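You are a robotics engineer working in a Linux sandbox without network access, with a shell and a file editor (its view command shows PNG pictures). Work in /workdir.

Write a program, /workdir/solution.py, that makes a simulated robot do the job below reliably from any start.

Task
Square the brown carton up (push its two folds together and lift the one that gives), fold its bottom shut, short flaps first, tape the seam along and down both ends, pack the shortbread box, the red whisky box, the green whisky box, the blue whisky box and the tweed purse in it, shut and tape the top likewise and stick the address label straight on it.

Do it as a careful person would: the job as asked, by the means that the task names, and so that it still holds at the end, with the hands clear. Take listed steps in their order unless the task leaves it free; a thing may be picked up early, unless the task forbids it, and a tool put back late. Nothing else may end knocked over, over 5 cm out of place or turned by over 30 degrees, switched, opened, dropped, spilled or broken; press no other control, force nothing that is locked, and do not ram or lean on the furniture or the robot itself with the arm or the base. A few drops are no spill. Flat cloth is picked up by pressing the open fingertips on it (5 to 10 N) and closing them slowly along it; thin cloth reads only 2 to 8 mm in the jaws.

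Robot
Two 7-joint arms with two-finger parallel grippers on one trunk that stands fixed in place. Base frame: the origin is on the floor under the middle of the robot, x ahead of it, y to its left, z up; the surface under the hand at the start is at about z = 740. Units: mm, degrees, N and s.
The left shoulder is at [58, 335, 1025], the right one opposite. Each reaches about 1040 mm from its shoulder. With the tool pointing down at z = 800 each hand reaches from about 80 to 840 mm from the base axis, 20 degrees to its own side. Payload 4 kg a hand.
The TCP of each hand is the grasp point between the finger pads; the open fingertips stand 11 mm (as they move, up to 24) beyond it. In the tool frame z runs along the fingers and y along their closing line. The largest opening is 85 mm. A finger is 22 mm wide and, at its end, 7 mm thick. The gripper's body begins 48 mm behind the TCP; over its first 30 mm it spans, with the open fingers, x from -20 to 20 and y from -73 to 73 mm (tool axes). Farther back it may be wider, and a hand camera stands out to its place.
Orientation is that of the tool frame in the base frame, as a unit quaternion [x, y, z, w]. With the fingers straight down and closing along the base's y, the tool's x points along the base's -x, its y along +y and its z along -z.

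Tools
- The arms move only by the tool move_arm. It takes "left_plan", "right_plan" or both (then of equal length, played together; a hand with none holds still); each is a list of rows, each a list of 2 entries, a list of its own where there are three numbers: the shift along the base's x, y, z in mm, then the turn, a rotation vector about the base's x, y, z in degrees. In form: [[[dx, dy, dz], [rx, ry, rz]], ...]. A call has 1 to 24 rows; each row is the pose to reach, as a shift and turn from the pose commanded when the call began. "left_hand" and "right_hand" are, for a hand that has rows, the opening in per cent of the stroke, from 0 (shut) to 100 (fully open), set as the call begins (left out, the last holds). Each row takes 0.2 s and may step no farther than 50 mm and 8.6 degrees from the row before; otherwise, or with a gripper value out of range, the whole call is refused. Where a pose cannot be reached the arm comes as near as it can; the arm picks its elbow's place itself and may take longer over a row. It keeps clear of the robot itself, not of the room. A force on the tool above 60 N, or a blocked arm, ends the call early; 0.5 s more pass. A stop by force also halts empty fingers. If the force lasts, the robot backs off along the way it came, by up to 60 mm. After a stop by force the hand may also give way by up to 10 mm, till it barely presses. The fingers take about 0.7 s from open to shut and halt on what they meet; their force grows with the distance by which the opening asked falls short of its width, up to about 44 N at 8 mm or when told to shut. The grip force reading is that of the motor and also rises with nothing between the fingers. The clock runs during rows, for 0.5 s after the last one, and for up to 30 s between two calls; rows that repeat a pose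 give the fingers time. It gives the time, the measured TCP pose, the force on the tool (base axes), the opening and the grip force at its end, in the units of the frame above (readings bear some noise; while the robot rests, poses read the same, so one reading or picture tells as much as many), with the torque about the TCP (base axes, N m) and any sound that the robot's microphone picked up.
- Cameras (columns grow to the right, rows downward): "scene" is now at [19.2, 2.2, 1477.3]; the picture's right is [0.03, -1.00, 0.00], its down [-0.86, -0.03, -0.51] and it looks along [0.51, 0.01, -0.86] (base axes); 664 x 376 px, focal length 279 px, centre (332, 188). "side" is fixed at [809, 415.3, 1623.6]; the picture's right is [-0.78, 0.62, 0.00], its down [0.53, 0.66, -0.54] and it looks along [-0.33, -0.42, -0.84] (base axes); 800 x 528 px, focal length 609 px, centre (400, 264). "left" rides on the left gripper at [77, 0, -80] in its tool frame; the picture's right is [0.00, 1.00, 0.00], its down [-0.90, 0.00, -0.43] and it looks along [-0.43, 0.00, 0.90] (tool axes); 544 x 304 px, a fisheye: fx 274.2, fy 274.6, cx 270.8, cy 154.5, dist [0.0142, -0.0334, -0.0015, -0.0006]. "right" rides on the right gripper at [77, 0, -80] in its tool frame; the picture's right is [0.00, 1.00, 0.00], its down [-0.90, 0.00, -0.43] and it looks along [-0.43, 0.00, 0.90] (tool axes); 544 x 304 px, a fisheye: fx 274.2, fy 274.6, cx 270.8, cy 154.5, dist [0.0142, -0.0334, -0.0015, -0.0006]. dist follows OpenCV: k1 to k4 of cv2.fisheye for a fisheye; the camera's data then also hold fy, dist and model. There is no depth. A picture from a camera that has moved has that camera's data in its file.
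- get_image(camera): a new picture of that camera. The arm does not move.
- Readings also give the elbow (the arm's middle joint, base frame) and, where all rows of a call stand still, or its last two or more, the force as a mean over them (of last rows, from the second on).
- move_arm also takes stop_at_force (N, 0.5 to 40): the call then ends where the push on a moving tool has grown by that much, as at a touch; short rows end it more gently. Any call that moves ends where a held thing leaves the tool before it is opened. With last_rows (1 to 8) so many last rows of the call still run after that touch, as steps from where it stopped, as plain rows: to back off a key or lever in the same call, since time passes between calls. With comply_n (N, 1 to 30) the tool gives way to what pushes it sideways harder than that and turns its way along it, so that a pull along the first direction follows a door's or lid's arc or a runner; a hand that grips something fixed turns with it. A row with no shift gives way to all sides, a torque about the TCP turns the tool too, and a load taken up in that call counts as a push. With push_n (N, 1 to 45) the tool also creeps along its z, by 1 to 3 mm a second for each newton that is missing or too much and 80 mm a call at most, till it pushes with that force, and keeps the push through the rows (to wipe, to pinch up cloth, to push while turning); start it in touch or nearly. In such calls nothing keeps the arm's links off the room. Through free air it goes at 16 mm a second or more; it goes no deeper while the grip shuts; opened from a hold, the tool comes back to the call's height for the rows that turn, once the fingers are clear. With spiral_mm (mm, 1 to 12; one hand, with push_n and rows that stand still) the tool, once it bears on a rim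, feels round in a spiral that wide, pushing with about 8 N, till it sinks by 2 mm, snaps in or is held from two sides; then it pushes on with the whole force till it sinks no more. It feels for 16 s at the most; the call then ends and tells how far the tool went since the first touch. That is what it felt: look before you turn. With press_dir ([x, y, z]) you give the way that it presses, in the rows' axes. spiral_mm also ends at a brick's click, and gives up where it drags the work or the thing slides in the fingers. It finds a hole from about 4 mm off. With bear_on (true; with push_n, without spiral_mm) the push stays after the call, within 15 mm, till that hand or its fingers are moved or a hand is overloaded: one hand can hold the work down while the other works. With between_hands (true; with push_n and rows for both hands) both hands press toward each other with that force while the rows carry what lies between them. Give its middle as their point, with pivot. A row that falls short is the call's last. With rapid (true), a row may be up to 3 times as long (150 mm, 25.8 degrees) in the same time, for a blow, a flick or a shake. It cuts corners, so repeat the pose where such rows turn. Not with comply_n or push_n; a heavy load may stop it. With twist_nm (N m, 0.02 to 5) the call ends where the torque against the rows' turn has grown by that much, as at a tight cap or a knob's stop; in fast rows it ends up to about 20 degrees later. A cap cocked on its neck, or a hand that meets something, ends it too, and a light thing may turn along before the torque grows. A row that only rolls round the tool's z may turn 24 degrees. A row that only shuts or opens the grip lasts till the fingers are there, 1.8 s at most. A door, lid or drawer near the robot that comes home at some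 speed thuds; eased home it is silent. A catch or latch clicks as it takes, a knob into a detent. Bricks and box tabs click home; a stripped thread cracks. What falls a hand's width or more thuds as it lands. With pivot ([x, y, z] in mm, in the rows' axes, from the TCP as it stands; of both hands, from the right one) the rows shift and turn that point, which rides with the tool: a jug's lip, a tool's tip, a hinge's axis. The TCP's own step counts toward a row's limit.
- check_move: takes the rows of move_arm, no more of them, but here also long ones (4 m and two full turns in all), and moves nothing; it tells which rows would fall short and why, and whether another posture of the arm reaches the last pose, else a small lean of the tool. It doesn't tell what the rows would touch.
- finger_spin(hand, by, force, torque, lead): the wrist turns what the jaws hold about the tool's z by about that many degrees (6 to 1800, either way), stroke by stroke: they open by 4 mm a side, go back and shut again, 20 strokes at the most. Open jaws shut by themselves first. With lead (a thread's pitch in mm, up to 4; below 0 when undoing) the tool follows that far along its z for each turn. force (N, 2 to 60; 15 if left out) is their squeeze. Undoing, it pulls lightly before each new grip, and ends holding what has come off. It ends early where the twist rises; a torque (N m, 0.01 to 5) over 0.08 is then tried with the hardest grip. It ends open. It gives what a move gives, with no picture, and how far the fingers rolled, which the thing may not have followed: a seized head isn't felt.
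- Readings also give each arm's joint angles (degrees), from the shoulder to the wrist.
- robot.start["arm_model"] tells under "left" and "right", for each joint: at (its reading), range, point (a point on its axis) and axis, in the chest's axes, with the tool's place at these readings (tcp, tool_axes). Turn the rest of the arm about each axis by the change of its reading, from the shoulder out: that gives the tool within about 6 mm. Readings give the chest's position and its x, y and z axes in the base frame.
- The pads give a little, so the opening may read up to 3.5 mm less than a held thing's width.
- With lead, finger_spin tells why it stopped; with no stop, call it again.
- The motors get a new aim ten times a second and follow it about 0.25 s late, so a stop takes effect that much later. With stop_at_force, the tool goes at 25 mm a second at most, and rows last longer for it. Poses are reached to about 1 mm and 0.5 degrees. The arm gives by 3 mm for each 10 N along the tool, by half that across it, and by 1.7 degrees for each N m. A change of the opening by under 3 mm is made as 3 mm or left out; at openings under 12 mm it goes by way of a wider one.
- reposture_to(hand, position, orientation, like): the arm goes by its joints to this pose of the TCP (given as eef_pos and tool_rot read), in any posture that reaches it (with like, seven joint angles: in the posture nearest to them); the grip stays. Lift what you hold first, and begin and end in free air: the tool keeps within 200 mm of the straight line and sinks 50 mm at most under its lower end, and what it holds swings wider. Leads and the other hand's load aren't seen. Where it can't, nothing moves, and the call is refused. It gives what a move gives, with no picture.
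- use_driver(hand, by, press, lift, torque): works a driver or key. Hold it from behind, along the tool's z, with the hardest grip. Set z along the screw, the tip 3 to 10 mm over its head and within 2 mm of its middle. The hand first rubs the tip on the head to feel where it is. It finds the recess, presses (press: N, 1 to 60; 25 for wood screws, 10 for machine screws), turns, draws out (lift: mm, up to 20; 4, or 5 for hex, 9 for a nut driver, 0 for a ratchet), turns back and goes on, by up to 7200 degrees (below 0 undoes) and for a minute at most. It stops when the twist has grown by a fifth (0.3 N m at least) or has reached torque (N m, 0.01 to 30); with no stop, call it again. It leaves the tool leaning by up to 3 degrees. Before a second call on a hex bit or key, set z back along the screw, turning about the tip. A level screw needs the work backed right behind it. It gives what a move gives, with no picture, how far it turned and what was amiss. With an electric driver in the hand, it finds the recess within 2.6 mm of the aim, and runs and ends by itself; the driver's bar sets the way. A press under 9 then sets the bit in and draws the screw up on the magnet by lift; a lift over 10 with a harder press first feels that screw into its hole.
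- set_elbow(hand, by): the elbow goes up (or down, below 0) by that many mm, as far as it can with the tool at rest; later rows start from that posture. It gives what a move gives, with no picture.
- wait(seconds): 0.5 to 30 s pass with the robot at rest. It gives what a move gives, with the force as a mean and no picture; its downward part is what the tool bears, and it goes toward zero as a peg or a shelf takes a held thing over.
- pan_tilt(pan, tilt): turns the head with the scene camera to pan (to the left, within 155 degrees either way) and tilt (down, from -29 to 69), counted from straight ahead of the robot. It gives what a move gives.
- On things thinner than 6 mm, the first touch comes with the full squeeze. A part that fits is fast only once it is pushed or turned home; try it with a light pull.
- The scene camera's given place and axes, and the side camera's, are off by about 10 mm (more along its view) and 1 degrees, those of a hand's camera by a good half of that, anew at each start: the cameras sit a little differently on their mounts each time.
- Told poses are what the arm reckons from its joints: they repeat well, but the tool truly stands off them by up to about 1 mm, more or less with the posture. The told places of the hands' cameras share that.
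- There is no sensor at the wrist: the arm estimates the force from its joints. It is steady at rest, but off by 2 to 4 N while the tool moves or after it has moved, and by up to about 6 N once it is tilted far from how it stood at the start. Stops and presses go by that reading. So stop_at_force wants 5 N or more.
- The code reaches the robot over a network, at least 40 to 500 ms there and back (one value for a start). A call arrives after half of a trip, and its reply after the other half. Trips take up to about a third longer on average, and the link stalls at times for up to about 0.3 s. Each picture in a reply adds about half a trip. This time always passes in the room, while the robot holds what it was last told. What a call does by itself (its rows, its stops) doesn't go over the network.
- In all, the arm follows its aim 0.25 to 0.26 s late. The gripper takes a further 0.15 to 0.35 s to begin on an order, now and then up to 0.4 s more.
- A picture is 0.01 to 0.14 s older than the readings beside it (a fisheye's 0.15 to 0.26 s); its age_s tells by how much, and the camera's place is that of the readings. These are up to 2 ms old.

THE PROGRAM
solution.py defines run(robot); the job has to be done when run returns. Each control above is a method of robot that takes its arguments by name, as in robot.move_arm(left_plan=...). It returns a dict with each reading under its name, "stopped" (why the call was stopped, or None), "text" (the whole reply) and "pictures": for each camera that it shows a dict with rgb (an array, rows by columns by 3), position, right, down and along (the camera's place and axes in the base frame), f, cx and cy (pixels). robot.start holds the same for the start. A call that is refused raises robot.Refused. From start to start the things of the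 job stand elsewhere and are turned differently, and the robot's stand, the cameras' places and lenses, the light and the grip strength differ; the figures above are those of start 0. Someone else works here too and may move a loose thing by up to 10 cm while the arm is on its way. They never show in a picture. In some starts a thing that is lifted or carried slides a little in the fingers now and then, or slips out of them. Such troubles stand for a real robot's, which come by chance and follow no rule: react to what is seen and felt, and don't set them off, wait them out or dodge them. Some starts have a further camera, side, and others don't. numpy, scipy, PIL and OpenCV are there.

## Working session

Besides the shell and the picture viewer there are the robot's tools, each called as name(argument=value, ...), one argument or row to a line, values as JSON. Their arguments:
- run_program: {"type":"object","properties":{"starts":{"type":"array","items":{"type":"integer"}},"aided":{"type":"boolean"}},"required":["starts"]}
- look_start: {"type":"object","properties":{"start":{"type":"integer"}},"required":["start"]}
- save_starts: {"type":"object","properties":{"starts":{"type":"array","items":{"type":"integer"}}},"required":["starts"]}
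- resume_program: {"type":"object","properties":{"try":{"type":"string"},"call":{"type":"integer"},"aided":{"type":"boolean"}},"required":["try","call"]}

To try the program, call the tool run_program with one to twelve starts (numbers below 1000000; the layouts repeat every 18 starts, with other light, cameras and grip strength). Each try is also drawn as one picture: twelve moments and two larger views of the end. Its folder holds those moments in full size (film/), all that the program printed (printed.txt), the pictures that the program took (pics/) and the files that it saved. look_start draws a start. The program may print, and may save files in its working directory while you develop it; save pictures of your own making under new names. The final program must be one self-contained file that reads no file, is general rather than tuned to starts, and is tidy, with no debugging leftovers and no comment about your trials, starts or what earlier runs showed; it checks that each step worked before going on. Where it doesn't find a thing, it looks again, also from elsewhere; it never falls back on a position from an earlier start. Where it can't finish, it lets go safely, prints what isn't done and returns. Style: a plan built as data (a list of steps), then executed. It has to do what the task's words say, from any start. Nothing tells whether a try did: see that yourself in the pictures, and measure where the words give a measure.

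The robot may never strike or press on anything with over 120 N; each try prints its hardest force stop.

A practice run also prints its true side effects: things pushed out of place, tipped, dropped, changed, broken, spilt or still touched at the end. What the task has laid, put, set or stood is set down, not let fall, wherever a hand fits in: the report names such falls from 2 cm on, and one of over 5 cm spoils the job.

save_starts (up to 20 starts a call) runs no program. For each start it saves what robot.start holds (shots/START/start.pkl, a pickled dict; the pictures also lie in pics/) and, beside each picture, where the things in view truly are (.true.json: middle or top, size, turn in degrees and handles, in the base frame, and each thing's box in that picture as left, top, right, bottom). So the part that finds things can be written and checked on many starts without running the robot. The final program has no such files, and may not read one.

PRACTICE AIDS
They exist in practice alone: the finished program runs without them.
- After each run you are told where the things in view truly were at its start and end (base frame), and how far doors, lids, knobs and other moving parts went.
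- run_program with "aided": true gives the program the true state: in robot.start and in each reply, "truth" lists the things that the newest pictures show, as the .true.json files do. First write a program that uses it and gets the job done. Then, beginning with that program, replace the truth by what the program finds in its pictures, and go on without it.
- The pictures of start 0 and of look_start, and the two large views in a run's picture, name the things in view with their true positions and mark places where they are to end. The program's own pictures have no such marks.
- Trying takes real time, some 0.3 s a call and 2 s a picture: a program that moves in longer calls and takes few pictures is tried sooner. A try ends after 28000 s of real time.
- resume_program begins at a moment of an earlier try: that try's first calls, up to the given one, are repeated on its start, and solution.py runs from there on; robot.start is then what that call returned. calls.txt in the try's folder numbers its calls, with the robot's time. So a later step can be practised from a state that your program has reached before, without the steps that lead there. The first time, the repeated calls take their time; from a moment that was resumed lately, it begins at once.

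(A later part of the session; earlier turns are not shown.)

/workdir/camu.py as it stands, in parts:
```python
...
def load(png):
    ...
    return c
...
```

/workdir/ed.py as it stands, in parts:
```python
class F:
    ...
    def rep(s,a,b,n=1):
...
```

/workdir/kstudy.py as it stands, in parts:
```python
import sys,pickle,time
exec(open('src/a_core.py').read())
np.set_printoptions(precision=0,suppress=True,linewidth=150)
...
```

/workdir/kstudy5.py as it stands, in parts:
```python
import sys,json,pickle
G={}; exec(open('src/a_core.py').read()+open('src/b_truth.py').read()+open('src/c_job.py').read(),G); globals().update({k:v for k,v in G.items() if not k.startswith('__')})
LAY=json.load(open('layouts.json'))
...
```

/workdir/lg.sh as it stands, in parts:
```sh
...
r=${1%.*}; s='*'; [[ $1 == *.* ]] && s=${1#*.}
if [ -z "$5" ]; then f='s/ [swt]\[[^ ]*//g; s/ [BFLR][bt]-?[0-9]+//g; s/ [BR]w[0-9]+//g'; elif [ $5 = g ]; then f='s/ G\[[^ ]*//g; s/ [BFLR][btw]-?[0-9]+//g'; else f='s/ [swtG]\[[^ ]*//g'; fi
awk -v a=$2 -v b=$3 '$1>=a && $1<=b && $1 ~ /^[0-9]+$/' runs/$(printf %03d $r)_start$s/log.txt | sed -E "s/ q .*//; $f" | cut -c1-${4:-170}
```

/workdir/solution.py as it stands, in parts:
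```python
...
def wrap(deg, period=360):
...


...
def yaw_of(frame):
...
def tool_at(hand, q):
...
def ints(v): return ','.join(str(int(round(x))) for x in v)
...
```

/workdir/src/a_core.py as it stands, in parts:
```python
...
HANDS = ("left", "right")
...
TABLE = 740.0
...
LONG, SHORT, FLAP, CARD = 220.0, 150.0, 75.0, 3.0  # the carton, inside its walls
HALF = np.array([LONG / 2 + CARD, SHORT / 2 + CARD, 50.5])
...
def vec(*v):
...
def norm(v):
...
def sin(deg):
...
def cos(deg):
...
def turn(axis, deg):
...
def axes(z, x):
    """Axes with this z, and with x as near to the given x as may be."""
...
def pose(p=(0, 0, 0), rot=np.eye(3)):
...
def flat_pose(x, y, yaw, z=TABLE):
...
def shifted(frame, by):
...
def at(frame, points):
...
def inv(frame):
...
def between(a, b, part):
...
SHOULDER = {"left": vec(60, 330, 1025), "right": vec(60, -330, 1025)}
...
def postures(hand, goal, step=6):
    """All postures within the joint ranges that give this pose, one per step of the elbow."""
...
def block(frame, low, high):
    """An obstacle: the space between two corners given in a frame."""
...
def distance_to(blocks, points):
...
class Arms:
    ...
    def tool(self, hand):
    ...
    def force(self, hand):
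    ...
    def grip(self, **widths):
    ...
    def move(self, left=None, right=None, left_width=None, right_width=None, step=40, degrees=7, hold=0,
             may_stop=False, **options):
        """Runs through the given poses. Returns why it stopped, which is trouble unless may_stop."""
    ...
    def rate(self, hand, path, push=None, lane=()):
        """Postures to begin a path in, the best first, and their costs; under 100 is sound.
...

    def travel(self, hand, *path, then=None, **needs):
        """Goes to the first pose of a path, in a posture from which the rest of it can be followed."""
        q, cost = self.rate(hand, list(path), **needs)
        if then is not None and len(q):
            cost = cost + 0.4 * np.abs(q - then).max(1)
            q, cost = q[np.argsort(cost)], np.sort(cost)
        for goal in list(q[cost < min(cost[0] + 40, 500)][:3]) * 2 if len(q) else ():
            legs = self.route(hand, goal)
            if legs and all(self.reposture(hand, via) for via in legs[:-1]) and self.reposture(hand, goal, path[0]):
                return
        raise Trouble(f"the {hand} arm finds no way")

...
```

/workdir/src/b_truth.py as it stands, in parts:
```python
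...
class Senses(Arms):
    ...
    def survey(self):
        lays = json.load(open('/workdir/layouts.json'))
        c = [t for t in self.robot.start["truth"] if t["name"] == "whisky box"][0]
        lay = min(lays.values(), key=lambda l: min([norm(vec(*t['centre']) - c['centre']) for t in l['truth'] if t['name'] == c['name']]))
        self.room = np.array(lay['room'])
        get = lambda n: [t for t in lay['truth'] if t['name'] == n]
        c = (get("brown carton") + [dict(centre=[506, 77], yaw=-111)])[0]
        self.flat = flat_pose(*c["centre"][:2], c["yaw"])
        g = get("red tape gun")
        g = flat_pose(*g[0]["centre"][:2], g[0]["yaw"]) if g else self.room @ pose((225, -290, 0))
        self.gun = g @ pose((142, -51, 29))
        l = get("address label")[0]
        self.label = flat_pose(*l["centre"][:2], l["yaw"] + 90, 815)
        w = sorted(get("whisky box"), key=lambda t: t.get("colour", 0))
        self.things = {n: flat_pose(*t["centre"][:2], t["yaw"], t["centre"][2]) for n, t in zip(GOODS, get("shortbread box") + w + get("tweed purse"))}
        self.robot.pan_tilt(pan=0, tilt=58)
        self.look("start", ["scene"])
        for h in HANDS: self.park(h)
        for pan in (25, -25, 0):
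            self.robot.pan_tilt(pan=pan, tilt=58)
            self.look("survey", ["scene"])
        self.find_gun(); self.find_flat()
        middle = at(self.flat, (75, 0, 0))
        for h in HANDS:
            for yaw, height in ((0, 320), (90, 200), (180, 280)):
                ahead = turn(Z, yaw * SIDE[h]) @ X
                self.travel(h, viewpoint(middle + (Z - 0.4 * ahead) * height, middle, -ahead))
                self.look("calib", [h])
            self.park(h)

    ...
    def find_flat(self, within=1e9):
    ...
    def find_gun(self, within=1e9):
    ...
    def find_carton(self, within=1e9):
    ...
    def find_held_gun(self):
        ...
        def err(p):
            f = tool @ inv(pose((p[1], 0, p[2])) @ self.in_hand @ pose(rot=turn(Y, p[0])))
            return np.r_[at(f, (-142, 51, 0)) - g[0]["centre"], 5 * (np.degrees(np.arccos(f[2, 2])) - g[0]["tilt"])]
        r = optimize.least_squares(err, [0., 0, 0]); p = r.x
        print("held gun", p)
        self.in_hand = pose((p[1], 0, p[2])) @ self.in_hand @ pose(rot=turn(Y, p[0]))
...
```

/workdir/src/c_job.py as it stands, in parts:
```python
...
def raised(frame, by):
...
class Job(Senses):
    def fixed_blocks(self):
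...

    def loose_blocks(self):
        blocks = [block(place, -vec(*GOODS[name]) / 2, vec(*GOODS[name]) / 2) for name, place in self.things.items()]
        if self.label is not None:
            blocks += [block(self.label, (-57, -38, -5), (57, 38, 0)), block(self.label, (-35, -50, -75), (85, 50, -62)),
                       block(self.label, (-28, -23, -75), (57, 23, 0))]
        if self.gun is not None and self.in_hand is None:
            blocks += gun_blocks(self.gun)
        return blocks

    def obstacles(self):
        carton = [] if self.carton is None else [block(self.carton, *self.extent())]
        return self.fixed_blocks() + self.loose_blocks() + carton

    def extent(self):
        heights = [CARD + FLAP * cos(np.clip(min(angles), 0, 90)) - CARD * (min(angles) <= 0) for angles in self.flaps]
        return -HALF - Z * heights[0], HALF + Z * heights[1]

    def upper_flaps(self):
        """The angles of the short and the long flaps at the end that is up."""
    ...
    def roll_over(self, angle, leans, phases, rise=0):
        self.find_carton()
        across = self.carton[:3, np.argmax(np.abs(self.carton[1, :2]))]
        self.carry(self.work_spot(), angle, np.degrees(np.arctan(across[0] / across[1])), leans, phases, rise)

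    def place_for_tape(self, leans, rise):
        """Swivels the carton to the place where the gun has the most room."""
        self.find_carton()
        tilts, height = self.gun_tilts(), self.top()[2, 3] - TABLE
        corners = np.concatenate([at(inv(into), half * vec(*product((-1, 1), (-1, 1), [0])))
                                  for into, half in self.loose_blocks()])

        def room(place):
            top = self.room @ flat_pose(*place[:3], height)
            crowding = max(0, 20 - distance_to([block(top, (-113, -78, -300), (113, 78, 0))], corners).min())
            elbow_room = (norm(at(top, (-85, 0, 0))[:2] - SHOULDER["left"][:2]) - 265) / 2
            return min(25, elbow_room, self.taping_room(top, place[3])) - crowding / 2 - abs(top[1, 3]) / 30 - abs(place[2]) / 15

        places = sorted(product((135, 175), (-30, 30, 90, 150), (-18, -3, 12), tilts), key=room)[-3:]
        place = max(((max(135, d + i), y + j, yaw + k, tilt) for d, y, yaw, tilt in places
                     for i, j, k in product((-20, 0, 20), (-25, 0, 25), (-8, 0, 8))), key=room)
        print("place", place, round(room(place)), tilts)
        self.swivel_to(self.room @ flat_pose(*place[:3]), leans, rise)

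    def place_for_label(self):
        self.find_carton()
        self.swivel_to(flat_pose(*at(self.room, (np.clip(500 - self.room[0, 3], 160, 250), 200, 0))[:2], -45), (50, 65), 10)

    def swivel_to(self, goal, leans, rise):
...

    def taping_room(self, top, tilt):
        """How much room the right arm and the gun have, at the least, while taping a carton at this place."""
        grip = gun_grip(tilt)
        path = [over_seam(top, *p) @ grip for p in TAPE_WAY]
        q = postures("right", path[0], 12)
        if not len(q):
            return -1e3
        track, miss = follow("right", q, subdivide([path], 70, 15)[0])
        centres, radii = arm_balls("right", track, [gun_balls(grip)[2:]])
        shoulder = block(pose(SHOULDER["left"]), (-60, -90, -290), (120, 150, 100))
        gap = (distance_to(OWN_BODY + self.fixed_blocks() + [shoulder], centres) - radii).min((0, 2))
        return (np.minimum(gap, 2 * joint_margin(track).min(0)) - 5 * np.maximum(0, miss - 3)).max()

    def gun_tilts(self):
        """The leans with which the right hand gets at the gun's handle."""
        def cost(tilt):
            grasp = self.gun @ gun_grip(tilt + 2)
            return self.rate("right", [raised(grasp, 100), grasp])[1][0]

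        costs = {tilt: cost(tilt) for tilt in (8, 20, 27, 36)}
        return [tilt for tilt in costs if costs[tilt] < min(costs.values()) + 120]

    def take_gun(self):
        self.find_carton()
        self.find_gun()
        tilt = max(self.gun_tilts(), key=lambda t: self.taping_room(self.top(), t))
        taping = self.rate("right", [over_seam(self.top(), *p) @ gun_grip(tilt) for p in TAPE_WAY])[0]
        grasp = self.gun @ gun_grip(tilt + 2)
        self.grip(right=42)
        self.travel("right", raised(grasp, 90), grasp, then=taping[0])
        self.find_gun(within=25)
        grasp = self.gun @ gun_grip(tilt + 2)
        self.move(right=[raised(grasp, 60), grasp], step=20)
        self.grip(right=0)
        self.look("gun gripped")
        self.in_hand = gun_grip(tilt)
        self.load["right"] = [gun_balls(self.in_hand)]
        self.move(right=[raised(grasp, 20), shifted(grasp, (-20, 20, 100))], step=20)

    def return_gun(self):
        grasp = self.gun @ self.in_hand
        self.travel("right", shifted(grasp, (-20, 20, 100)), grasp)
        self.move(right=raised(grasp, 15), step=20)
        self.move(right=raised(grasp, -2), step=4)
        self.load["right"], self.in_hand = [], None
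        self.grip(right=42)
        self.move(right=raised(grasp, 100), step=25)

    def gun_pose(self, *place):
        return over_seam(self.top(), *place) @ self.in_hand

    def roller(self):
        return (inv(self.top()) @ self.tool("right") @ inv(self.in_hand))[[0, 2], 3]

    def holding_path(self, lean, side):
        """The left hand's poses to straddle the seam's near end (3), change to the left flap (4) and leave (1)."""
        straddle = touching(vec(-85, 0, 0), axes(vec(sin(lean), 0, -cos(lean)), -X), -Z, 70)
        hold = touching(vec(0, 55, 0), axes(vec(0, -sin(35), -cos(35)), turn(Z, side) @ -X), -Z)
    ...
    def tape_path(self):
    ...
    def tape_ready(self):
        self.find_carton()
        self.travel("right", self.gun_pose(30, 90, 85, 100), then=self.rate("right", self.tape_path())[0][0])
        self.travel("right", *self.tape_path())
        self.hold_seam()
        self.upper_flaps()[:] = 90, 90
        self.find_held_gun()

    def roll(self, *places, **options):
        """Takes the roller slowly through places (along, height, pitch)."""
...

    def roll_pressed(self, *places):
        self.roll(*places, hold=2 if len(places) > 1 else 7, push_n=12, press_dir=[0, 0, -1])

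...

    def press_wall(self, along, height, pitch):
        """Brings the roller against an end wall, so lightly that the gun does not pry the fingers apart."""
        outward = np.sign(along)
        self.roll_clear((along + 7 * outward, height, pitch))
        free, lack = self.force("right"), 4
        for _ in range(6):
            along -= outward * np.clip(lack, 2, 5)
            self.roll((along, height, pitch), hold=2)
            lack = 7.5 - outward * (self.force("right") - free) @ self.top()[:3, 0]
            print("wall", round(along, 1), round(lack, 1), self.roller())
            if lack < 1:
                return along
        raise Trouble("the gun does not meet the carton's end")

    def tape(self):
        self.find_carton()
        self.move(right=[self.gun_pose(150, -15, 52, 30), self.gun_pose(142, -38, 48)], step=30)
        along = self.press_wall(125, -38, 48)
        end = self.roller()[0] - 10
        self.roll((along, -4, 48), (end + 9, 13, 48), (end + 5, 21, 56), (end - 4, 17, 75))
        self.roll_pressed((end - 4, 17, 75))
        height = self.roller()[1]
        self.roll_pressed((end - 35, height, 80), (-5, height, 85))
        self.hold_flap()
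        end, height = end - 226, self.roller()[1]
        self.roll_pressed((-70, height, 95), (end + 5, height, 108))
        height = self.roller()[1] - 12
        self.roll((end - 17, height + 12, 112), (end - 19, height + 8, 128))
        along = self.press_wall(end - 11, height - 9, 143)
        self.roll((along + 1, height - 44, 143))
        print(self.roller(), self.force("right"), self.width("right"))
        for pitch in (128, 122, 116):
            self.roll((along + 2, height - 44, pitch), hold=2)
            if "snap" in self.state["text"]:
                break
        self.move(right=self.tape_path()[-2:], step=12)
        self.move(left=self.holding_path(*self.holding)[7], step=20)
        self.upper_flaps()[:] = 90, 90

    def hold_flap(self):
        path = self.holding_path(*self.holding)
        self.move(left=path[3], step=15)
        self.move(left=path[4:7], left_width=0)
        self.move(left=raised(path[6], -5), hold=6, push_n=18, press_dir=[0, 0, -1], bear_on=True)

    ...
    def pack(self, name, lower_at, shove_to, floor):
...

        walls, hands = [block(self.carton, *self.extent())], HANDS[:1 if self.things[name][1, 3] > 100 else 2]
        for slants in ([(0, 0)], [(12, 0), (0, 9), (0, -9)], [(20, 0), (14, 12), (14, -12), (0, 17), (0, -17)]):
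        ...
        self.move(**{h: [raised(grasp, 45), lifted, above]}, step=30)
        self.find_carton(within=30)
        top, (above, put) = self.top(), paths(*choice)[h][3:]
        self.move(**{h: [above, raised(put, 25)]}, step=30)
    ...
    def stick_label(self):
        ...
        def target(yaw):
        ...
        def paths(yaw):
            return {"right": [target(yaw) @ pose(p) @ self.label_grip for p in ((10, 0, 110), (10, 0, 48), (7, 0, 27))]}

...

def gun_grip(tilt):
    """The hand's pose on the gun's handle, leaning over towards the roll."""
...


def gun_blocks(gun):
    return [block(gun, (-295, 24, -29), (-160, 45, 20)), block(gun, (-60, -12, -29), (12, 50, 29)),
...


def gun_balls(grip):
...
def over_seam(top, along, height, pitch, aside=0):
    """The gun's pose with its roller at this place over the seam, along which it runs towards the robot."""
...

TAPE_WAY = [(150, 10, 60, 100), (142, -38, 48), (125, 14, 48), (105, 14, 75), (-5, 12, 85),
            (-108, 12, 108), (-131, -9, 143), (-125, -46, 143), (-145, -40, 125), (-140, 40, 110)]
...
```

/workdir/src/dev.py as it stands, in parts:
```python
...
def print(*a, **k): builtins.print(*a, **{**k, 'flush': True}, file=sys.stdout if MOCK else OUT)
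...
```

resume_program(
  try="055_start24",
  call=194,
  aided=true,
)

```text
start 24: the program ran to its end; ended at 677 s after 113 calls; force stops 0; side effects: none; picture: runs/057_start24/film.png
truly, at the start (base frame, mm): brown carton middle [448.0, 8.0, 742.0], turned -90.0 degrees; shortbread box middle [636.0, 251.0, 758.0], turned 98.0 degrees; brown carton inside top [404.0, 8.0, 818.0], turned -90.0 degrees; whisky box middle [360.0, 249.0, 758.0], turned 66.0 degrees; whisky box middle [452.0, 199.0, 758.0], turned -78.0 degrees; whisky box middle [534.0, 253.0, 758.0], turned -87.0 degrees; tweed purse middle [789.0, 277.0, 752.0], turned 38.0 degrees; address label middle [749.0, -342.0, 815.0], turned -99.0 degrees; red connector middle [469.0, 361.0, 748.0], turned -180.0 degrees; white connector middle [419.0, 361.0, 748.0], turned -180.0 degrees; blue connector middle [519.0, 361.0, 748.0], turned -180.0 degrees; yellow connector middle [371.0, 361.0, 748.0], turned -180.0 degrees; brown carton back wall middle [447.0, -142.0, 751.0], turned to 178.0 degrees (shut 90.0, open 0.0); brown carton back top flap middle [536.0, -143.0, 751.0], turned to 0.0 degrees (shut 90.0, open 0.0); brown carton left wall middle [448.0, 43.0, 748.0], turned to 2.0 degrees (shut 90.0, open 0.0); brown carton back bottom flap middle [359.0, -142.0, 751.0], turned to 0.0 degrees (shut 90.0, open 0.0)
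truly, at the end (base frame, mm): brown carton middle [428.0, 97.0, 866.0], turned -170.0 degrees; shortbread box middle [636.0, 251.0, 758.0], turned 98.0 degrees; brown carton inside top [442.0, 22.0, 911.0], turned -170.0 degrees; whisky box middle [360.0, 249.0, 758.0], turned 66.0 degrees; whisky box middle [451.0, 220.0, 758.0], turned -87.0 degrees; whisky box middle [534.0, 253.0, 758.0], turned -87.0 degrees; tweed purse middle [789.0, 277.0, 752.0], turned 38.0 degrees; address label middle [750.0, -342.0, 822.0], turned -99.0 degrees; red tape gun middle [592.0, -277.0, 769.0], turned 28.0 degrees; brown carton front bottom flap middle [434.0, 68.0, 941.0], turned to 51.9 degrees (shut 90.0, open 0.0); brown carton back bottom flap middle [447.0, -26.0, 942.0], turned to 49.0 degrees (shut 90.0, open 0.0); brown carton left bottom flap middle [513.0, 36.0, 914.0], turned to 88.1 degrees (shut 90.0, open 0.0); brown carton right bottom flap middle [368.0, 8.0, 915.0], turned to 88.0 degrees (shut 90.0, open 0.0); oak stave middle [598.0, -468.0, 815.0], turned 0.0 degrees; oak stave middle [534.0, -468.0, 815.0], turned 0.0 degrees; oak stave middle [598.0, -505.0, 815.0], turned 0.0 degrees
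truly, parts that move: brown carton back wall turns from 90 (shut) to 0 (open) degrees: 178 at the start, 178 to 178 on the way, 178 at the end; brown carton back top flap turns from 90 (shut) to 0 (open) degrees: 0 at the start, 0 to 0 on the way, 0 at the end; brown carton left wall turns from 90 (shut) to 0 (open) degrees: 2 at the start, 2 to 2 on the way, 2 at the end; brown carton back bottom flap turns from 90 (shut) to 0 (open) degrees: 0 at the start, 0 to 49 on the way, 49 at the end; brown carton front bottom flap turns from 90 (shut) to 0 (open) degrees: 51.9 at the start, 51.9 to 51.9 on the way, 51.9 at the end; brown carton left bottom flap turns from 90 (shut) to 0 (open) degrees: 88.1 at the start, 88.1 to 88.1 on the way, 88.1 at the end; brown carton right bottom flap turns from 90 (shut) to 0 (open) degrees: 88 at the start, 88 to 88 on the way, 88 at the end
27 -184 -2 0,-2,0 20.8 21.8 17 17 17
27 -182 3 -1,-1,-1 20.5 21.8 16 16 16
20 -179 -2 -1,-3,0 20.4 21.8 2 2 2
20 -177 3 -2,-2,1 20.4 21.8 2 3 3
20 -183 -2 1,-1,2 21.0 21.8 1 1 1
15 -176 -3 -1,1,1 19.9 21.8 2 3 13
15 -180 -3 -1,-1,1 21.1 21.8 2 2 2
10 -173 -3 0,-1,2 20.8 21.8 2 2 2
10 -177 -3 0,-2,3 20.7 21.8 2 2 2
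10 -181 -3 -2,-1,2 20.8 21.8 11 16 16
10 -172 3 -1,0,9 20.7 21.8 18 18 18
0 -171 -4 2,1,3 20.9 21.8 5 6 6
0 -175 -4 -1,1,10 21.0 21.8 2 2 2
0 -181 -4 3,1,9 20.8 21.8 15 17 17
```

```bash
cd /workdir
cat > /tmp/e1.py <<'E'
import sys; sys.path.insert(0,'/workdir')
from ed import F
with F('src/c_job.py') as f:
    f.between('    def obstacles(self):','    def extent(self):','''    def carton_blocks(self):
        if self.carton is None:
            return []
        low, high = self.extent()
        spread = Y * FLAP * sin(max(0, -self.flaps[1][1]))
        return [block(self.carton, low, high), block(self.carton, HALF * (-1, -1, 1) - spread, high + spread)]

    def obstacles(self):
        return self.fixed_blocks() + self.loose_blocks() + self.carton_blocks()

''')
    f.between('    def place_for_tape(self','    def place_for_label','''    def place_for_tape(self, leans, rise):
        """Swivels the carton to the place where the gun has the most room."""
        self.find_carton()
        height = self.top()[2, 3] - TABLE
        corners = np.concatenate([at(inv(into), half * vec(*product((-1, 0, 1), (-1, 0, 1), [0])))
                                  for into, half in self.loose_blocks()])

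        def room(place):
            top = self.room @ flat_pose(*place, height)
            crowding = max(0, 20 - distance_to([block(top, (-113, -78, -300), (113, 78, 0))], corners).min())
            elbow_room = (norm(at(top, (-85, 0, 0))[:2] - SHOULDER["left"][:2]) - 265) / 2
            return min(25, elbow_room, self.taping_room(top)) - crowding / 2 - abs(top[1, 3]) / 30 - abs(place[2]) / 15

        places = sorted(product((135, 175), (-30, 30, 90, 150), (-18, -3, 12)), key=room)[-3:]
        place = max(((max(135, d + i), y + j, yaw + k) for d, y, yaw in places
                     for i, j, k in product((-20, 0, 20), (-25, 0, 25), (-8, 0, 8))), key=room)
        print("place", place, round(room(place)))
        self.swivel_to(self.room @ flat_pose(*place), leans, rise)

''')
    f.between('    def taping_room(self','        q = postures("right", path[0], 12)','''    def taping_room(self, top):
        """How much room the right arm and the gun have, at the least, while taping a carton at this place."""
        path = [over_seam(top, *p) @ GUN_GRIP for p in TAPE_WAY]
''')
    f.rep('[gun_balls(grip)[2:]]','[gun_balls(GUN_GRIP)[2:]]')
    f.between('    def gun_tilts(self):','    def gun_pose(self','''    def take_gun(self):
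        self.find_gun()
        taping = self.rate("right", [over_seam(self.top(), *p) @ GUN_GRIP for p in TAPE_WAY])[0]
        self.grip(right=42)
        self.travel("right", raised(self.gun @ GUN_GRIP, 90), self.gun @ GUN_GRIP, then=taping[:1])
        self.find_gun(within=25)
        grasp = self.gun @ GUN_GRIP
        self.move(right=[raised(grasp, 60), grasp], step=20)
        self.grip(right=0)
        self.in_hand = GUN_GRIP
        self.load["right"] = [gun_balls(self.in_hand)]
        self.move(right=self.gun_lift(self.gun), step=15)
        self.find_held_gun()

    def gun_lift(self, gun):
        """The hand's way up from a place of the gun, whose head may lie under the label's edge."""
        def free(back):
            head = at(gun, (0, 10, 45)) - self.room[:3, 0] * back
            return self.label is None or distance_to(self.label_blocks(), head) > 45

        back = -self.room[:3, 0] * next(filter(free, range(10, 120, 10)), 120)
        return [shifted(gun @ GUN_GRIP, by) for by in (8 * Z, back + 10 * Z, back + (0, 20, 100))]

    def return_gun(self):
        """Lays the gun down, between its first place and the one to which someone may have moved it."""
        self.gun = between(self.gun_home, self.gun_moved, 0.5)
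        way = [p @ inv(GUN_GRIP) @ self.in_hand for p in self.gun_lift(self.gun)[::-1]]
        self.travel("right", *way)
        self.move(right=way[1:], step=15)
        self.move(right=raised(self.gun @ self.in_hand, -1), step=4)
        self.load["right"], self.in_hand = [], None
        self.grip(right=42)
        self.move(right=raised(self.aim["right"], 100), step=25)

''')
    f.rep('''        self.find_gun(within=25)
        grasp = self.gun @ GUN_GRIP
''','''        self.find_gun(within=25)
        if norm((self.gun - between(self.gun_home, self.gun_moved, 0.5))[:3, 3]) > 25:
            self.gun_moved = self.gun
        grasp = self.gun @ GUN_GRIP
''')
    f.between('''        if self.label is not None:
            blocks += [block(self.label''','''        if self.gun is not None and''','''        if self.label is not None:
            blocks += self.label_blocks()
''')
    f.rep('''    def loose_blocks(self):''','''    def label_blocks(self):
        return [block(self.label, (-57, -38, -5), (57, 38, 0)), block(self.label, (-35, -50, -75), (85, 50, -62)),
                block(self.label, (-28, -23, -75), (57, 23, 0))]

    def loose_blocks(self):''')
    f.rep('then=self.rate("right", self.tape_path())[0][0])','then=self.rate("right", self.tape_path())[0][:1])')
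    f.between('    def roll_pressed(self','    def hold_flap(self):','''    def press_wall(self, along, height, pitch):
        """Brings the roller against an end wall, till it pushes well or begins to pry the fingers apart."""
        outward = np.sign(along)
        self.roll((along + 13 * outward, height, pitch), (along + 7 * outward, height, pitch), hold=2)
        self.aim["right"] = self.tool("right")
        free, width = self.force("right"), self.width("right")
        for along in along - outward * vec(3, 6, 9, 12):
            self.roll((along, height, pitch), hold=2)
            push = outward * (self.force("right") - free) @ self.top()[:3, 0]
            print("wall", round(along, 1), round(push, 1), round(self.width("right") - width, 1), self.roller())
            if push > 5.5 or self.width("right") > width + 0.7:
                break
        return along

    def tape(self):
        self.find_carton()
        self.move(right=[self.gun_pose(150, -15, 58, 30), self.gun_pose(142, -38, 56)], step=30)
        along = self.press_wall(125, -38, 56)
        self.roll((along, -6, 56), (124, 13, 56), (117, 21, 64), (102, 20, 86), (102, 16, 86), hold=2)
        press = dict(push_n=float(np.clip(13 + self.force("right")[2], 6, 15)), press_dir=[0, 0, -1])
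        self.roll((102, 16, 86), hold=7, **press)
        self.roll((-5, self.roller()[1], 86), hold=2, **press)
        self.hold_flap()
        self.roll((-102, self.roller()[1], 96), hold=2, **press)
        height = self.roller()[1] - 12
        self.roll((-112, height + 14, 104), (-130, height + 12, 112), (-133, height + 8, 128))
        along = self.press_wall(-125, height - 9, 143)
        self.roll((along + 1, height - 44, 143))
        print(self.roller(), self.force("right"), self.width("right"))
        for pitch in (128, 122, 116):
            self.roll((along + 2, height - 44, pitch), hold=2)
            if "snap" in self.state["text"]:
                break
        self.move(right=self.tape_path()[-2:], step=12)
        self.move(left=self.holding_path(*self.holding)[7], step=20)
        self.upper_flaps()[:] = 90, 90

''')
    f.rep('walls, hands = [block(self.carton, *self.extent())], HANDS','walls, hands = self.carton_blocks(), HANDS')
    f.rep('''        self.find_carton(within=30)
        top, (above''','''        self.find_carton()
        top, (above''')
    f.rep('''            return {"right": [target(yaw) @ pose(p) @ self.label_grip for p in ((10, 0, 110), (10, 0, 48), (7, 0, 27))]}''',
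'''            return {"right": [target(yaw) @ pose((along - 42, 0, height), turn(Y, dip)) @ pose(42 * X) @ self.label_grip
                              for along, height, dip in ((14, 115, 0), (14, 58, 8), (7, 27, 22))]}''')
    f.between('def gun_grip(tilt):','def gun_blocks','')
    f.between('TAPE_WAY = [','\n\nPLAN','''GUN_GRIP = pose((-179.5, 34.5, -1), axes(vec(-sin(20), 0, -cos(20)), -X))
TAPE_WAY = [(150, 10, 60, 100), (142, -38, 56), (125, 14, 56), (102, 14, 86), (-5, 12, 86),
            (-108, 12, 100), (-135, -9, 143), (-125, -46, 143), (-145, -40, 125), (-140, 40, 110)]
''')
with F('src/a_core.py') as f:
    f.rep('*path, then=None, **needs','*path, then=(), **needs')
    f.rep('if then is not None and len(q):','if len(then) and len(q):')
with F('src/b_truth.py') as f:
    f.rep("        self.find_gun(); self.find_flat()\n","        self.find_gun(); self.find_flat(); self.gun_home = self.gun_moved = self.gun\n")
    f.rep('''pose(rot=turn(Y, p[0]))

    def find_label''','''pose(rot=turn(Y, p[0]))
        self.load["right"] = [gun_balls(self.in_hand)]

    def find_label''')
E
python /tmp/e1.py; cat > pre.py <<'E'
job.aim={h:job.tool(h) for h in HANDS}
job.gun_home=job.gun_moved=job.gun
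job.move(right=raised(job.aim['right'],90))
E
python mk.py 55.24:gun1 stop=onside pre=/workdir/pre.py loud=1 snap=0 gun=1
```

```text
resume 055_start24 168
```

resume_program(
  try="055_start24",
  call=194,
  aided=true,
)

```text
start 24: the program ran to its end; ended at 527 s after 71 calls; force stops 0; side effects: tape gun is still touched; picture: runs/058_start24/film.png
truly, at the start (base frame, mm): brown carton middle [448.0, 8.0, 742.0], turned -90.0 degrees; shortbread box middle [636.0, 251.0, 758.0], turned 98.0 degrees; brown carton inside top [404.0, 8.0, 818.0], turned -90.0 degrees; whisky box middle [360.0, 249.0, 758.0], turned 66.0 degrees; whisky box middle [452.0, 199.0, 758.0], turned -78.0 degrees; whisky box middle [534.0, 253.0, 758.0], turned -87.0 degrees; tweed purse middle [789.0, 277.0, 752.0], turned 38.0 degrees; address label middle [749.0, -342.0, 815.0], turned -99.0 degrees; red connector middle [469.0, 361.0, 748.0], turned -180.0 degrees; white connector middle [419.0, 361.0, 748.0], turned -180.0 degrees; blue connector middle [519.0, 361.0, 748.0], turned -180.0 degrees; yellow connector middle [371.0, 361.0, 748.0], turned -180.0 degrees; brown carton back wall middle [447.0, -142.0, 751.0], turned to 178.0 degrees (shut 90.0, open 0.0); brown carton back top flap middle [536.0, -143.0, 751.0], turned to 0.0 degrees (shut 90.0, open 0.0); brown carton left wall middle [448.0, 43.0, 748.0], turned to 2.0 degrees (shut 90.0, open 0.0); brown carton back bottom flap middle [359.0, -142.0, 751.0], turned to 0.0 degrees (shut 90.0, open 0.0)
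truly, at the end (base frame, mm): brown carton middle [367.0, 106.0, 866.0], turned 173.0 degrees; shortbread box middle [636.0, 251.0, 758.0], turned 98.0 degrees; brown carton inside top [357.0, 30.0, 911.0], turned 173.0 degrees; whisky box middle [360.0, 249.0, 758.0], turned 66.0 degrees; whisky box middle [451.0, 220.0, 758.0], turned -87.0 degrees; whisky box middle [534.0, 253.0, 758.0], turned -87.0 degrees; tweed purse middle [789.0, 277.0, 752.0], turned 38.0 degrees; address label middle [749.0, -342.0, 815.0], turned -99.0 degrees; brown carton back bottom flap middle [346.0, -17.0, 943.0], turned to 48.2 degrees (shut 90.0, open 0.0); red tape gun middle [462.0, -81.0, 1134.0], turned 92.0 degrees; brown carton front bottom flap middle [363.0, 76.0, 941.0], turned to 51.6 degrees (shut 90.0, open 0.0); brown carton left bottom flap middle [428.0, 22.0, 914.0], turned to 88.3 degrees (shut 90.0, open 0.0); brown carton right bottom flap middle [282.0, 39.0, 914.0], turned to 88.2 degrees (shut 90.0, open 0.0); brown carton back wall middle [343.0, -46.0, 866.0], turned to 91.7 degrees (shut 90.0, open 0.0); brown carton left wall middle [466.0, 16.0, 866.0], turned to 88.3 degrees (shut 90.0, open 0.0); brown carton right wall middle [244.0, 45.0, 866.0], turned to 88.3 degrees (shut 90.0, open 0.0)
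truly, parts that move: brown carton back wall turns from 90 (shut) to 0 (open) degrees: 178 at the start, 91.4 to 178 on the way, 91.7 at the end; brown carton back top flap turns from 90 (shut) to 0 (open) degrees: 0 at the start, 0 to 0 on the way, 0 at the end; brown carton left wall turns from 90 (shut) to 0 (open) degrees: 2 at the start, 2 to 88.6 on the way, 88.3 at the end; brown carton back bottom flap turns from 90 (shut) to 0 (open) degrees: 0 at the start, 0 to 49 on the way, 48.2 at the end; brown carton front bottom flap turns from 90 (shut) to 0 (open) degrees: 51.9 at the start, 51.6 to 51.9 on the way, 51.6 at the end; brown carton left bottom flap turns from 90 (shut) to 0 (open) degrees: 88.1 at the start, 88.1 to 88.3 on the way, 88.3 at the end; brown carton right bottom flap turns from 90 (shut) to 0 (open) degrees: 88 at the start, 88 to 88.2 on the way, 88.2 at the end; brown carton right wall turns from 90 (shut) to 0 (open) degrees: 88.6 at the start, 88.3 to 88.6 on the way, 88.3 at the end
ready1 TROUBLE the right arm finds no way [1322, 1001, 424]
```

```bash
cd /workdir && cat runs/058_start24/out.txt; sed -E 's/ [BFLR][btw]-?[0-9]+//g; s/^([0-9]+) l[^ ]* F[^ ]* w[0-9]*/\1/; s/ q [^ ]*/ q/' runs/058_start24/log.txt | cut -c1-150
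```

```text
== gun1 from call 169 t=423.9
gun off -18,60 27; held gun [-0.6 -5.5 -0.1]
== ready1 from call 188 t=452.4
carton off -4,11 -1; carton off 5,13 6; the carton has moved; carton off -66,-29 -24; the carton has moved; 169 r468,-385,863 F1,-1,-3 w42 C[428,97,866]y-170t90 G[509,-345,769]y27t0  q 32,63,61,77,157,-92,54
== gun1 169
  rate right 84
173 r468,-385,863 F1,-1,-3 w42 C[428,97,866]y-170t90 G[509,-345,769]y27t0  q 32,63,61,77,157,-92,54
  rate right 18
174 r462,-311,868 F3,-3,-1 w42 C[428,97,866]y-170t90 G[509,-345,769]y27t0  q 34,52,51,84,156,-86,49
175 r756,-377,994 F1,5,1 w42 C[428,97,866]y-170t90  q 12,33,30,98,89,-23,-7
176 r644,-559,1015 F1,0,1 w42 C[428,97,866]y-170t90  q 2,23,20,106,52,11,-39
177 r379,-466,945 F-1,-1,-1 w42 C[428,97,866]y-170t90  q -9,12,10,115,5,53,-75
178 r410,-364,926 F1,-1,-1 w42 C[428,97,866]y-170t90 G[509,-345,769]y27t0  q -3,17,9,112,-10,56,-97
179 r484,-376,858 F0,0,0 w42 C[428,97,866]y-170t90 G[509,-345,769]y27t0  q 7,40,11,89,3,69,-152
183 r483,-377,768 F-2,0,1 w42 C[428,97,866]y-170t90 G[513,-342,769]y26t0  q 7,49,11,92,1,57,-152
184 r483,-377,768 F-1,0,0 w22 C[428,97,866]y-170t90 G[513,-342,769]y27t0  q 7,49,11,92,1,57,-152
185 r473,-357,868 F1,-1,-5 w22 C[428,97,866]y-170t90 G[503,-322,868]y27t1  q 10,39,12,90,2,70,-153
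== ready1 188
  rate right 112
  rate right 2
192 r483,-143,1357 F-1,1,-5 w22 C[428,97,866]y-170t90 G[478,-121,1297]y83t89  q 25,-14,-8,90,21,48,-67
193 r660,5,1339 F0,5,-4 w22 C[428,97,866]y-170t90 G[681,14,1281]y56t117  q 8,11,-22,90,43,-4,-52
194 r667,70,1294 F1,8,-6 w22 C[428,97,866]y-170t90 G[694,88,1240]y62t126  q 0,25,-29,90,59,-32,-49
195 r640,43,1238 F2,6,-4 w22 C[428,97,866]y-170t90 G[663,74,1188]y78t133  q -10,38,-32,90,78,-57,-51
196 r603,7,1209 F2,5,-4 w22 C[428,97,866]y-170t90 G[620,46,1163]y90t137  q -16,45,-35,89,89,-71,-52
197 r537,-61,1191 F4,4,-6 w22 C[428,97,866]y-170t90 G[545,-36,1140]y111t116  q -24,53,-38,89,102,-88,-53
  rate right 112
198 r677,-124,1027 F2,6,-5 w22 C[425,108,866]y-164t90 G[704,-125,976]y9t93  q -24,60,-28,77,111,-72,-40
199 r712,-81,1049 F2,7,-6 w22 C[425,108,866]y-164t90 G[721,-69,993]y121t102  q -16,67,-26,64,104,-79,-62
200 r727,-28,1072 F0,4,-7 w22 C[425,108,866]y-164t90 G[713,-6,1021]y146t112  q -8,75,-24,49,96,-88,-89
  rate left 8
  rate left 7
  rate left 12
  rate left 13
  rate left 6
  rate left 6
201 r727,-28,1072 F0,4,-7 w22 C[425,108,866]y-164t90 G[713,-6,1021]y146t112  q -8,75,-24,49,96,-88,-89
  rate left 6
202 r727,-28,1072 F3,7,-6 w22 C[425,108,866]y-164t90 G[713,-6,1021]y146t112  q -8,75,-24,49,96,-88,-89
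203 r727,-28,1072 F2,6,-6 w22 C[425,108,866]y-164t90 G[713,-6,1021]y146t112  q -8,75,-24,49,96,-88,-89
  rate right 56
  rate right 0
210 r643,-69,1012 F4,4,-6 w22 C[395,90,866]y179t90 G[630,-55,958]y158t103  q -15,68,-22,70,105,-88,-75
211 r520,-52,1182 F3,6,-6 w22 C[391,81,866]y172t90 G[533,-46,1126]y126t95  q -25,40,-36,90,111,-79,-61
212 r536,-44,1186 F1,5,-7 w22 C[391,81,866]y172t90 G[546,-27,1132]y118t104  q -21,48,-35,85,107,-85,-60
213 r551,-38,1191 F1,3,-6 w22 C[391,81,866]y172t90 G[556,-11,1140]y116t116  q -18,56,-36,80,103,-91,-59
  rate right 56
214 r690,-240,991 F2,5,-5 w22 C[391,81,866]y172t90 G[681,-248,935]y-176t79  q -27,54,-13,76,113,-75,-78
215 r698,-145,1024 F3,5,-5 w22 C[391,81,866]y172t90 G[697,-144,967]y169t90  q -20,60,-19,69,110,-79,-74
216 r690,-54,1072 F1,6,-7 w22 C[391,81,866]y172t90 G[694,-38,1011]y130t105  q -14,67,-26,61,105,-84,-68
217 r717,-22,1072 F3,5,-6 w22 C[391,81,866]y172t90 G[711,-3,1012]y142t109  q -8,74,-27,47,103,-87,-83
218 r735,14,1072 F1,4,-6 w22 C[391,81,866]y172t90 G[716,36,1017]y152t112  q -2,82,-27,30,101,-90,-101
  rate left 8
  rate left 8
  rate left 14
  rate left 16
  rate left 6
  rate left 6
219 r735,14,1072 F1,4,-6 w22 C[391,81,866]y172t90 G[716,36,1016]y152t112  q -2,82,-27,30,101,-90,-101
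  rate left 6
220 r735,14,1072 F1,5,-7 w22 C[391,81,866]y172t90 G[716,36,1017]y152t112  q -2,82,-27,30,101,-90,-101
  rate right 659
  rate right 6
227 r558,-164,1029 F3,7,-3 w22 C[391,81,866]y172t90 G[565,-156,967]y118t100  q -40,52,-33,120,87,-67,-24
228 r446,-104,1191 F3,5,-7 w22 C[367,106,866]y173t90 G[462,-81,1135]y92t115  q -43,42,-46,125,90,-80,-27
  rate right 660
```

```bash
cd /workdir && cat > droop.py <<'E'
# droop.py rundir : gun angle in the hand at each logged move
import sys,re,os
d=os.path.abspath(sys.argv[1]); os.chdir('/tmp')
G={}; exec(open('/workdir/solution.py').read(),G); globals().update(G); print=say
out=[]
for l in open(d+'/log.txt'):
    m=re.search(r'^(\d+) .* r(\S+) F\S+ w(2\d|3\d) .*G\[(\S+)\]y(\S+?)t(\S+) .* q \S+ (\S+)',l)
    if not m or int(m[3])>32: continue
    T=tool_at('right',vec(*map(float,m[7].split(',')))); T[:3,3]=vec(*map(float,m[2].split(',')))
    def err(p):
        g=T@inv(pose((p[1],34.5,p[2]),axes(vec(-sin(p[0]),0,-cos(p[0])),-X)))
        return np.r_[at(g,(-142,51,0))-vec(*map(float,m[4].split(','))),2*(np.degrees(np.arccos(g[2,2]))-float(m[6])),2*wrap(yaw_of(g)-float(m[5]))*norm(g[:2,0])]
    r=optimize.least_squares(err,[10,-180,0]); out.append(f"{m[1]}:{ints(r.x)}")
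print(' '.join(out))
E
python droop.py runs/058_start24; python droop.py runs/055_start3; python droop.py runs/055_start25; grep -E "^(21[0-9]|22[0-9]) " runs/058_start24/calls.txt | tr '\n' ';'
```

```text
184:20,-185,-1 185:20,-185,-1 192:-36,-203,-7 193:-35,-202,-6 194:-35,-202,-7 195:-36,-202,-7 196:-35,-202,-5 197:-7,-197,-1 198:-6,-197,0 199:-6,-197,1 200:-6,-197,1 201:-6,-197,1 202:-6,-197,1 203:-6,-197,1 210:-6,-197,1 211:-6,-197,0 212:-6,-197,1 213:-6,-198,0 214:-6,-197,0 215:-7,-196,1 216:-7,-203,0 217:-6,-203,-1 218:-6,-202,1 219:-6,-203,0 220:-6,-202,1 227:-7,-202,0 228:-6,-202,-1
172:37,-197,4 176:26,-200,7 180:25,-201,6 181:27,-201,9 182:22,-203,8 183:21,-202,8 184:22,-203,7 185:21,-203,7 186:21,-204,6 187:21,-204,8 188:21,-203,7 189:21,-202,7 190:21,-202,7 197:21,-202,8 198:22,-203,7 199:22,-203,7 200:22,-203,8 201:22,-203,7 202:22,-203,7 206:22,-203,7 207:22,-203,8 214:22,-202,7 215:21,-203,8 216:21,-203,7 217:20,-203,7 218:22,-203,8 219:22,-204,7 220:21,-203,8 221:21,-203,7 222:22,-204,8 223:22,-202,7 224:22,-203,7 225:22,-203,8 226:22,-203,7 227:22,-203,7 228:21,-203,7 229:21,-202,7 230:22,-202,7 231:22,-202,8 232:22,-203,7 233:22,-202,7 234:21,-202,8 235:21,-202,7 236:21,-203,6 237:22,-203,8 238:22,-203,7 239:22,-203,7 240:22,-203,6 241:21,-203,7 242:23,-203,7 243:3,-209,9 244:15,-205,10 245:20,-203,8 481:22,-188,4 485:13,-191,6 489:12,-192,6 490:14,-192,7 491:13,-193,7 492:12,-192,6 493:12,-193,6 494:13,-193,5 495:13,-192,6 496:13,-192,6 497:13,-192,6 501:13,-193,5 502:13,-193,5 509:12,-192,6 510:13,-192,6 511:13,-192,5 512:13,-192,6 513:13,-193,5 514:13,-192,6 515:13,-193,6 516:13,-192,5 517:14,-192,5 518:14,-192,6 519:13,-192,6 520:13,-192,6 521:13,-192,6 522:13,-192,6 523:14,-192,6 524:14,-191,6 525:14,-191,7 526:14,-190,7 527:14,-192,5 528:14,-191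,6 529:13,-191,5 530:14,-192,6 531:13,-193,5 532:14,-193,6
186:38,-198,4 190:31,-199,7 194:32,-200,7 195:32,-198,7 196:31,-199,6 197:30,-198,6 198:31,-199,6 199:31,-200,6 200:31,-200,6 201:31,-200,6 202:31,-199,7 206:31,-199,7 207:31,-199,7 214:30,-200,6 215:30,-199,6 216:29,-199,5 217:30,-199,6 218:30,-199,6 219:30,-199,5 220:31,-199,7 221:32,-200,6 222:31,-200,6 223:32,-200,6 224:31,-200,5 225:31,-200,5 226:31,-200,6 227:31,-200,5 228:31,-200,5 229:33,-199,6 230:32,-200,5 231:32,-199,6 232:32,-200,6 233:31,-199,5 234:32,-199,5 235:32,-200,5 236:31,-201,6 237:32,-199,6 238:32,-200,6 239:32,-200,6 240:33,-200,7 241:31,-200,7 242:31,-200,6 243:30,-201,6 244:30,-200,6 483:28,-192,4 487:18,-195,7 491:17,-194,7 492:17,-195,6 493:17,-195,7 494:17,-196,6 495:18,-195,7 496:17,-195,6 497:17,-195,6 498:17,-195,6 499:17,-195,5 503:17,-195,6 504:17,-195,6 511:17,-195,6 512:17,-195,6 513:17,-195,6 514:17,-194,6 515:16,-196,6 516:17,-195,6 517:17,-195,7 518:18,-195,6 519:17,-195,6 520:17,-195,6 521:17,-195,6 522:17,-195,6 523:17,-195,7 524:19,-194,6 525:18,-194,6 526:18,-194,6 527:18,-194,6 528:17,-196,6 529:17,-194,6 530:18,-197,7 531:18,-196,6 532:18,-197,5 533:18,-196,6 534:18,-196,7 535:15,-196,6 536:16,-197,6 537:16,-197,6
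210 449.8 s move_arm;211 452.4 s move_arm;212 452.6 s get_image;213 452.9 s get_image;214 453.3 s get_image;215 453.6 s get_image;216 454.0 s get_image;217 454.3 s get_image;218 461.1 s reposture_to;219 465.6 s reposture_to;220 468.4 s reposture_to;221 471.0 s reposture_to;222 473.6 s reposture_to;223 475.5 s reposture_to;224 477.8 s reposture_to;225 480.0 s reposture_to;226 482.3 s reposture_to;227 484.9 s move_arm;228 488.8 s reposture_to;229 493.4 s reposture_to;
```

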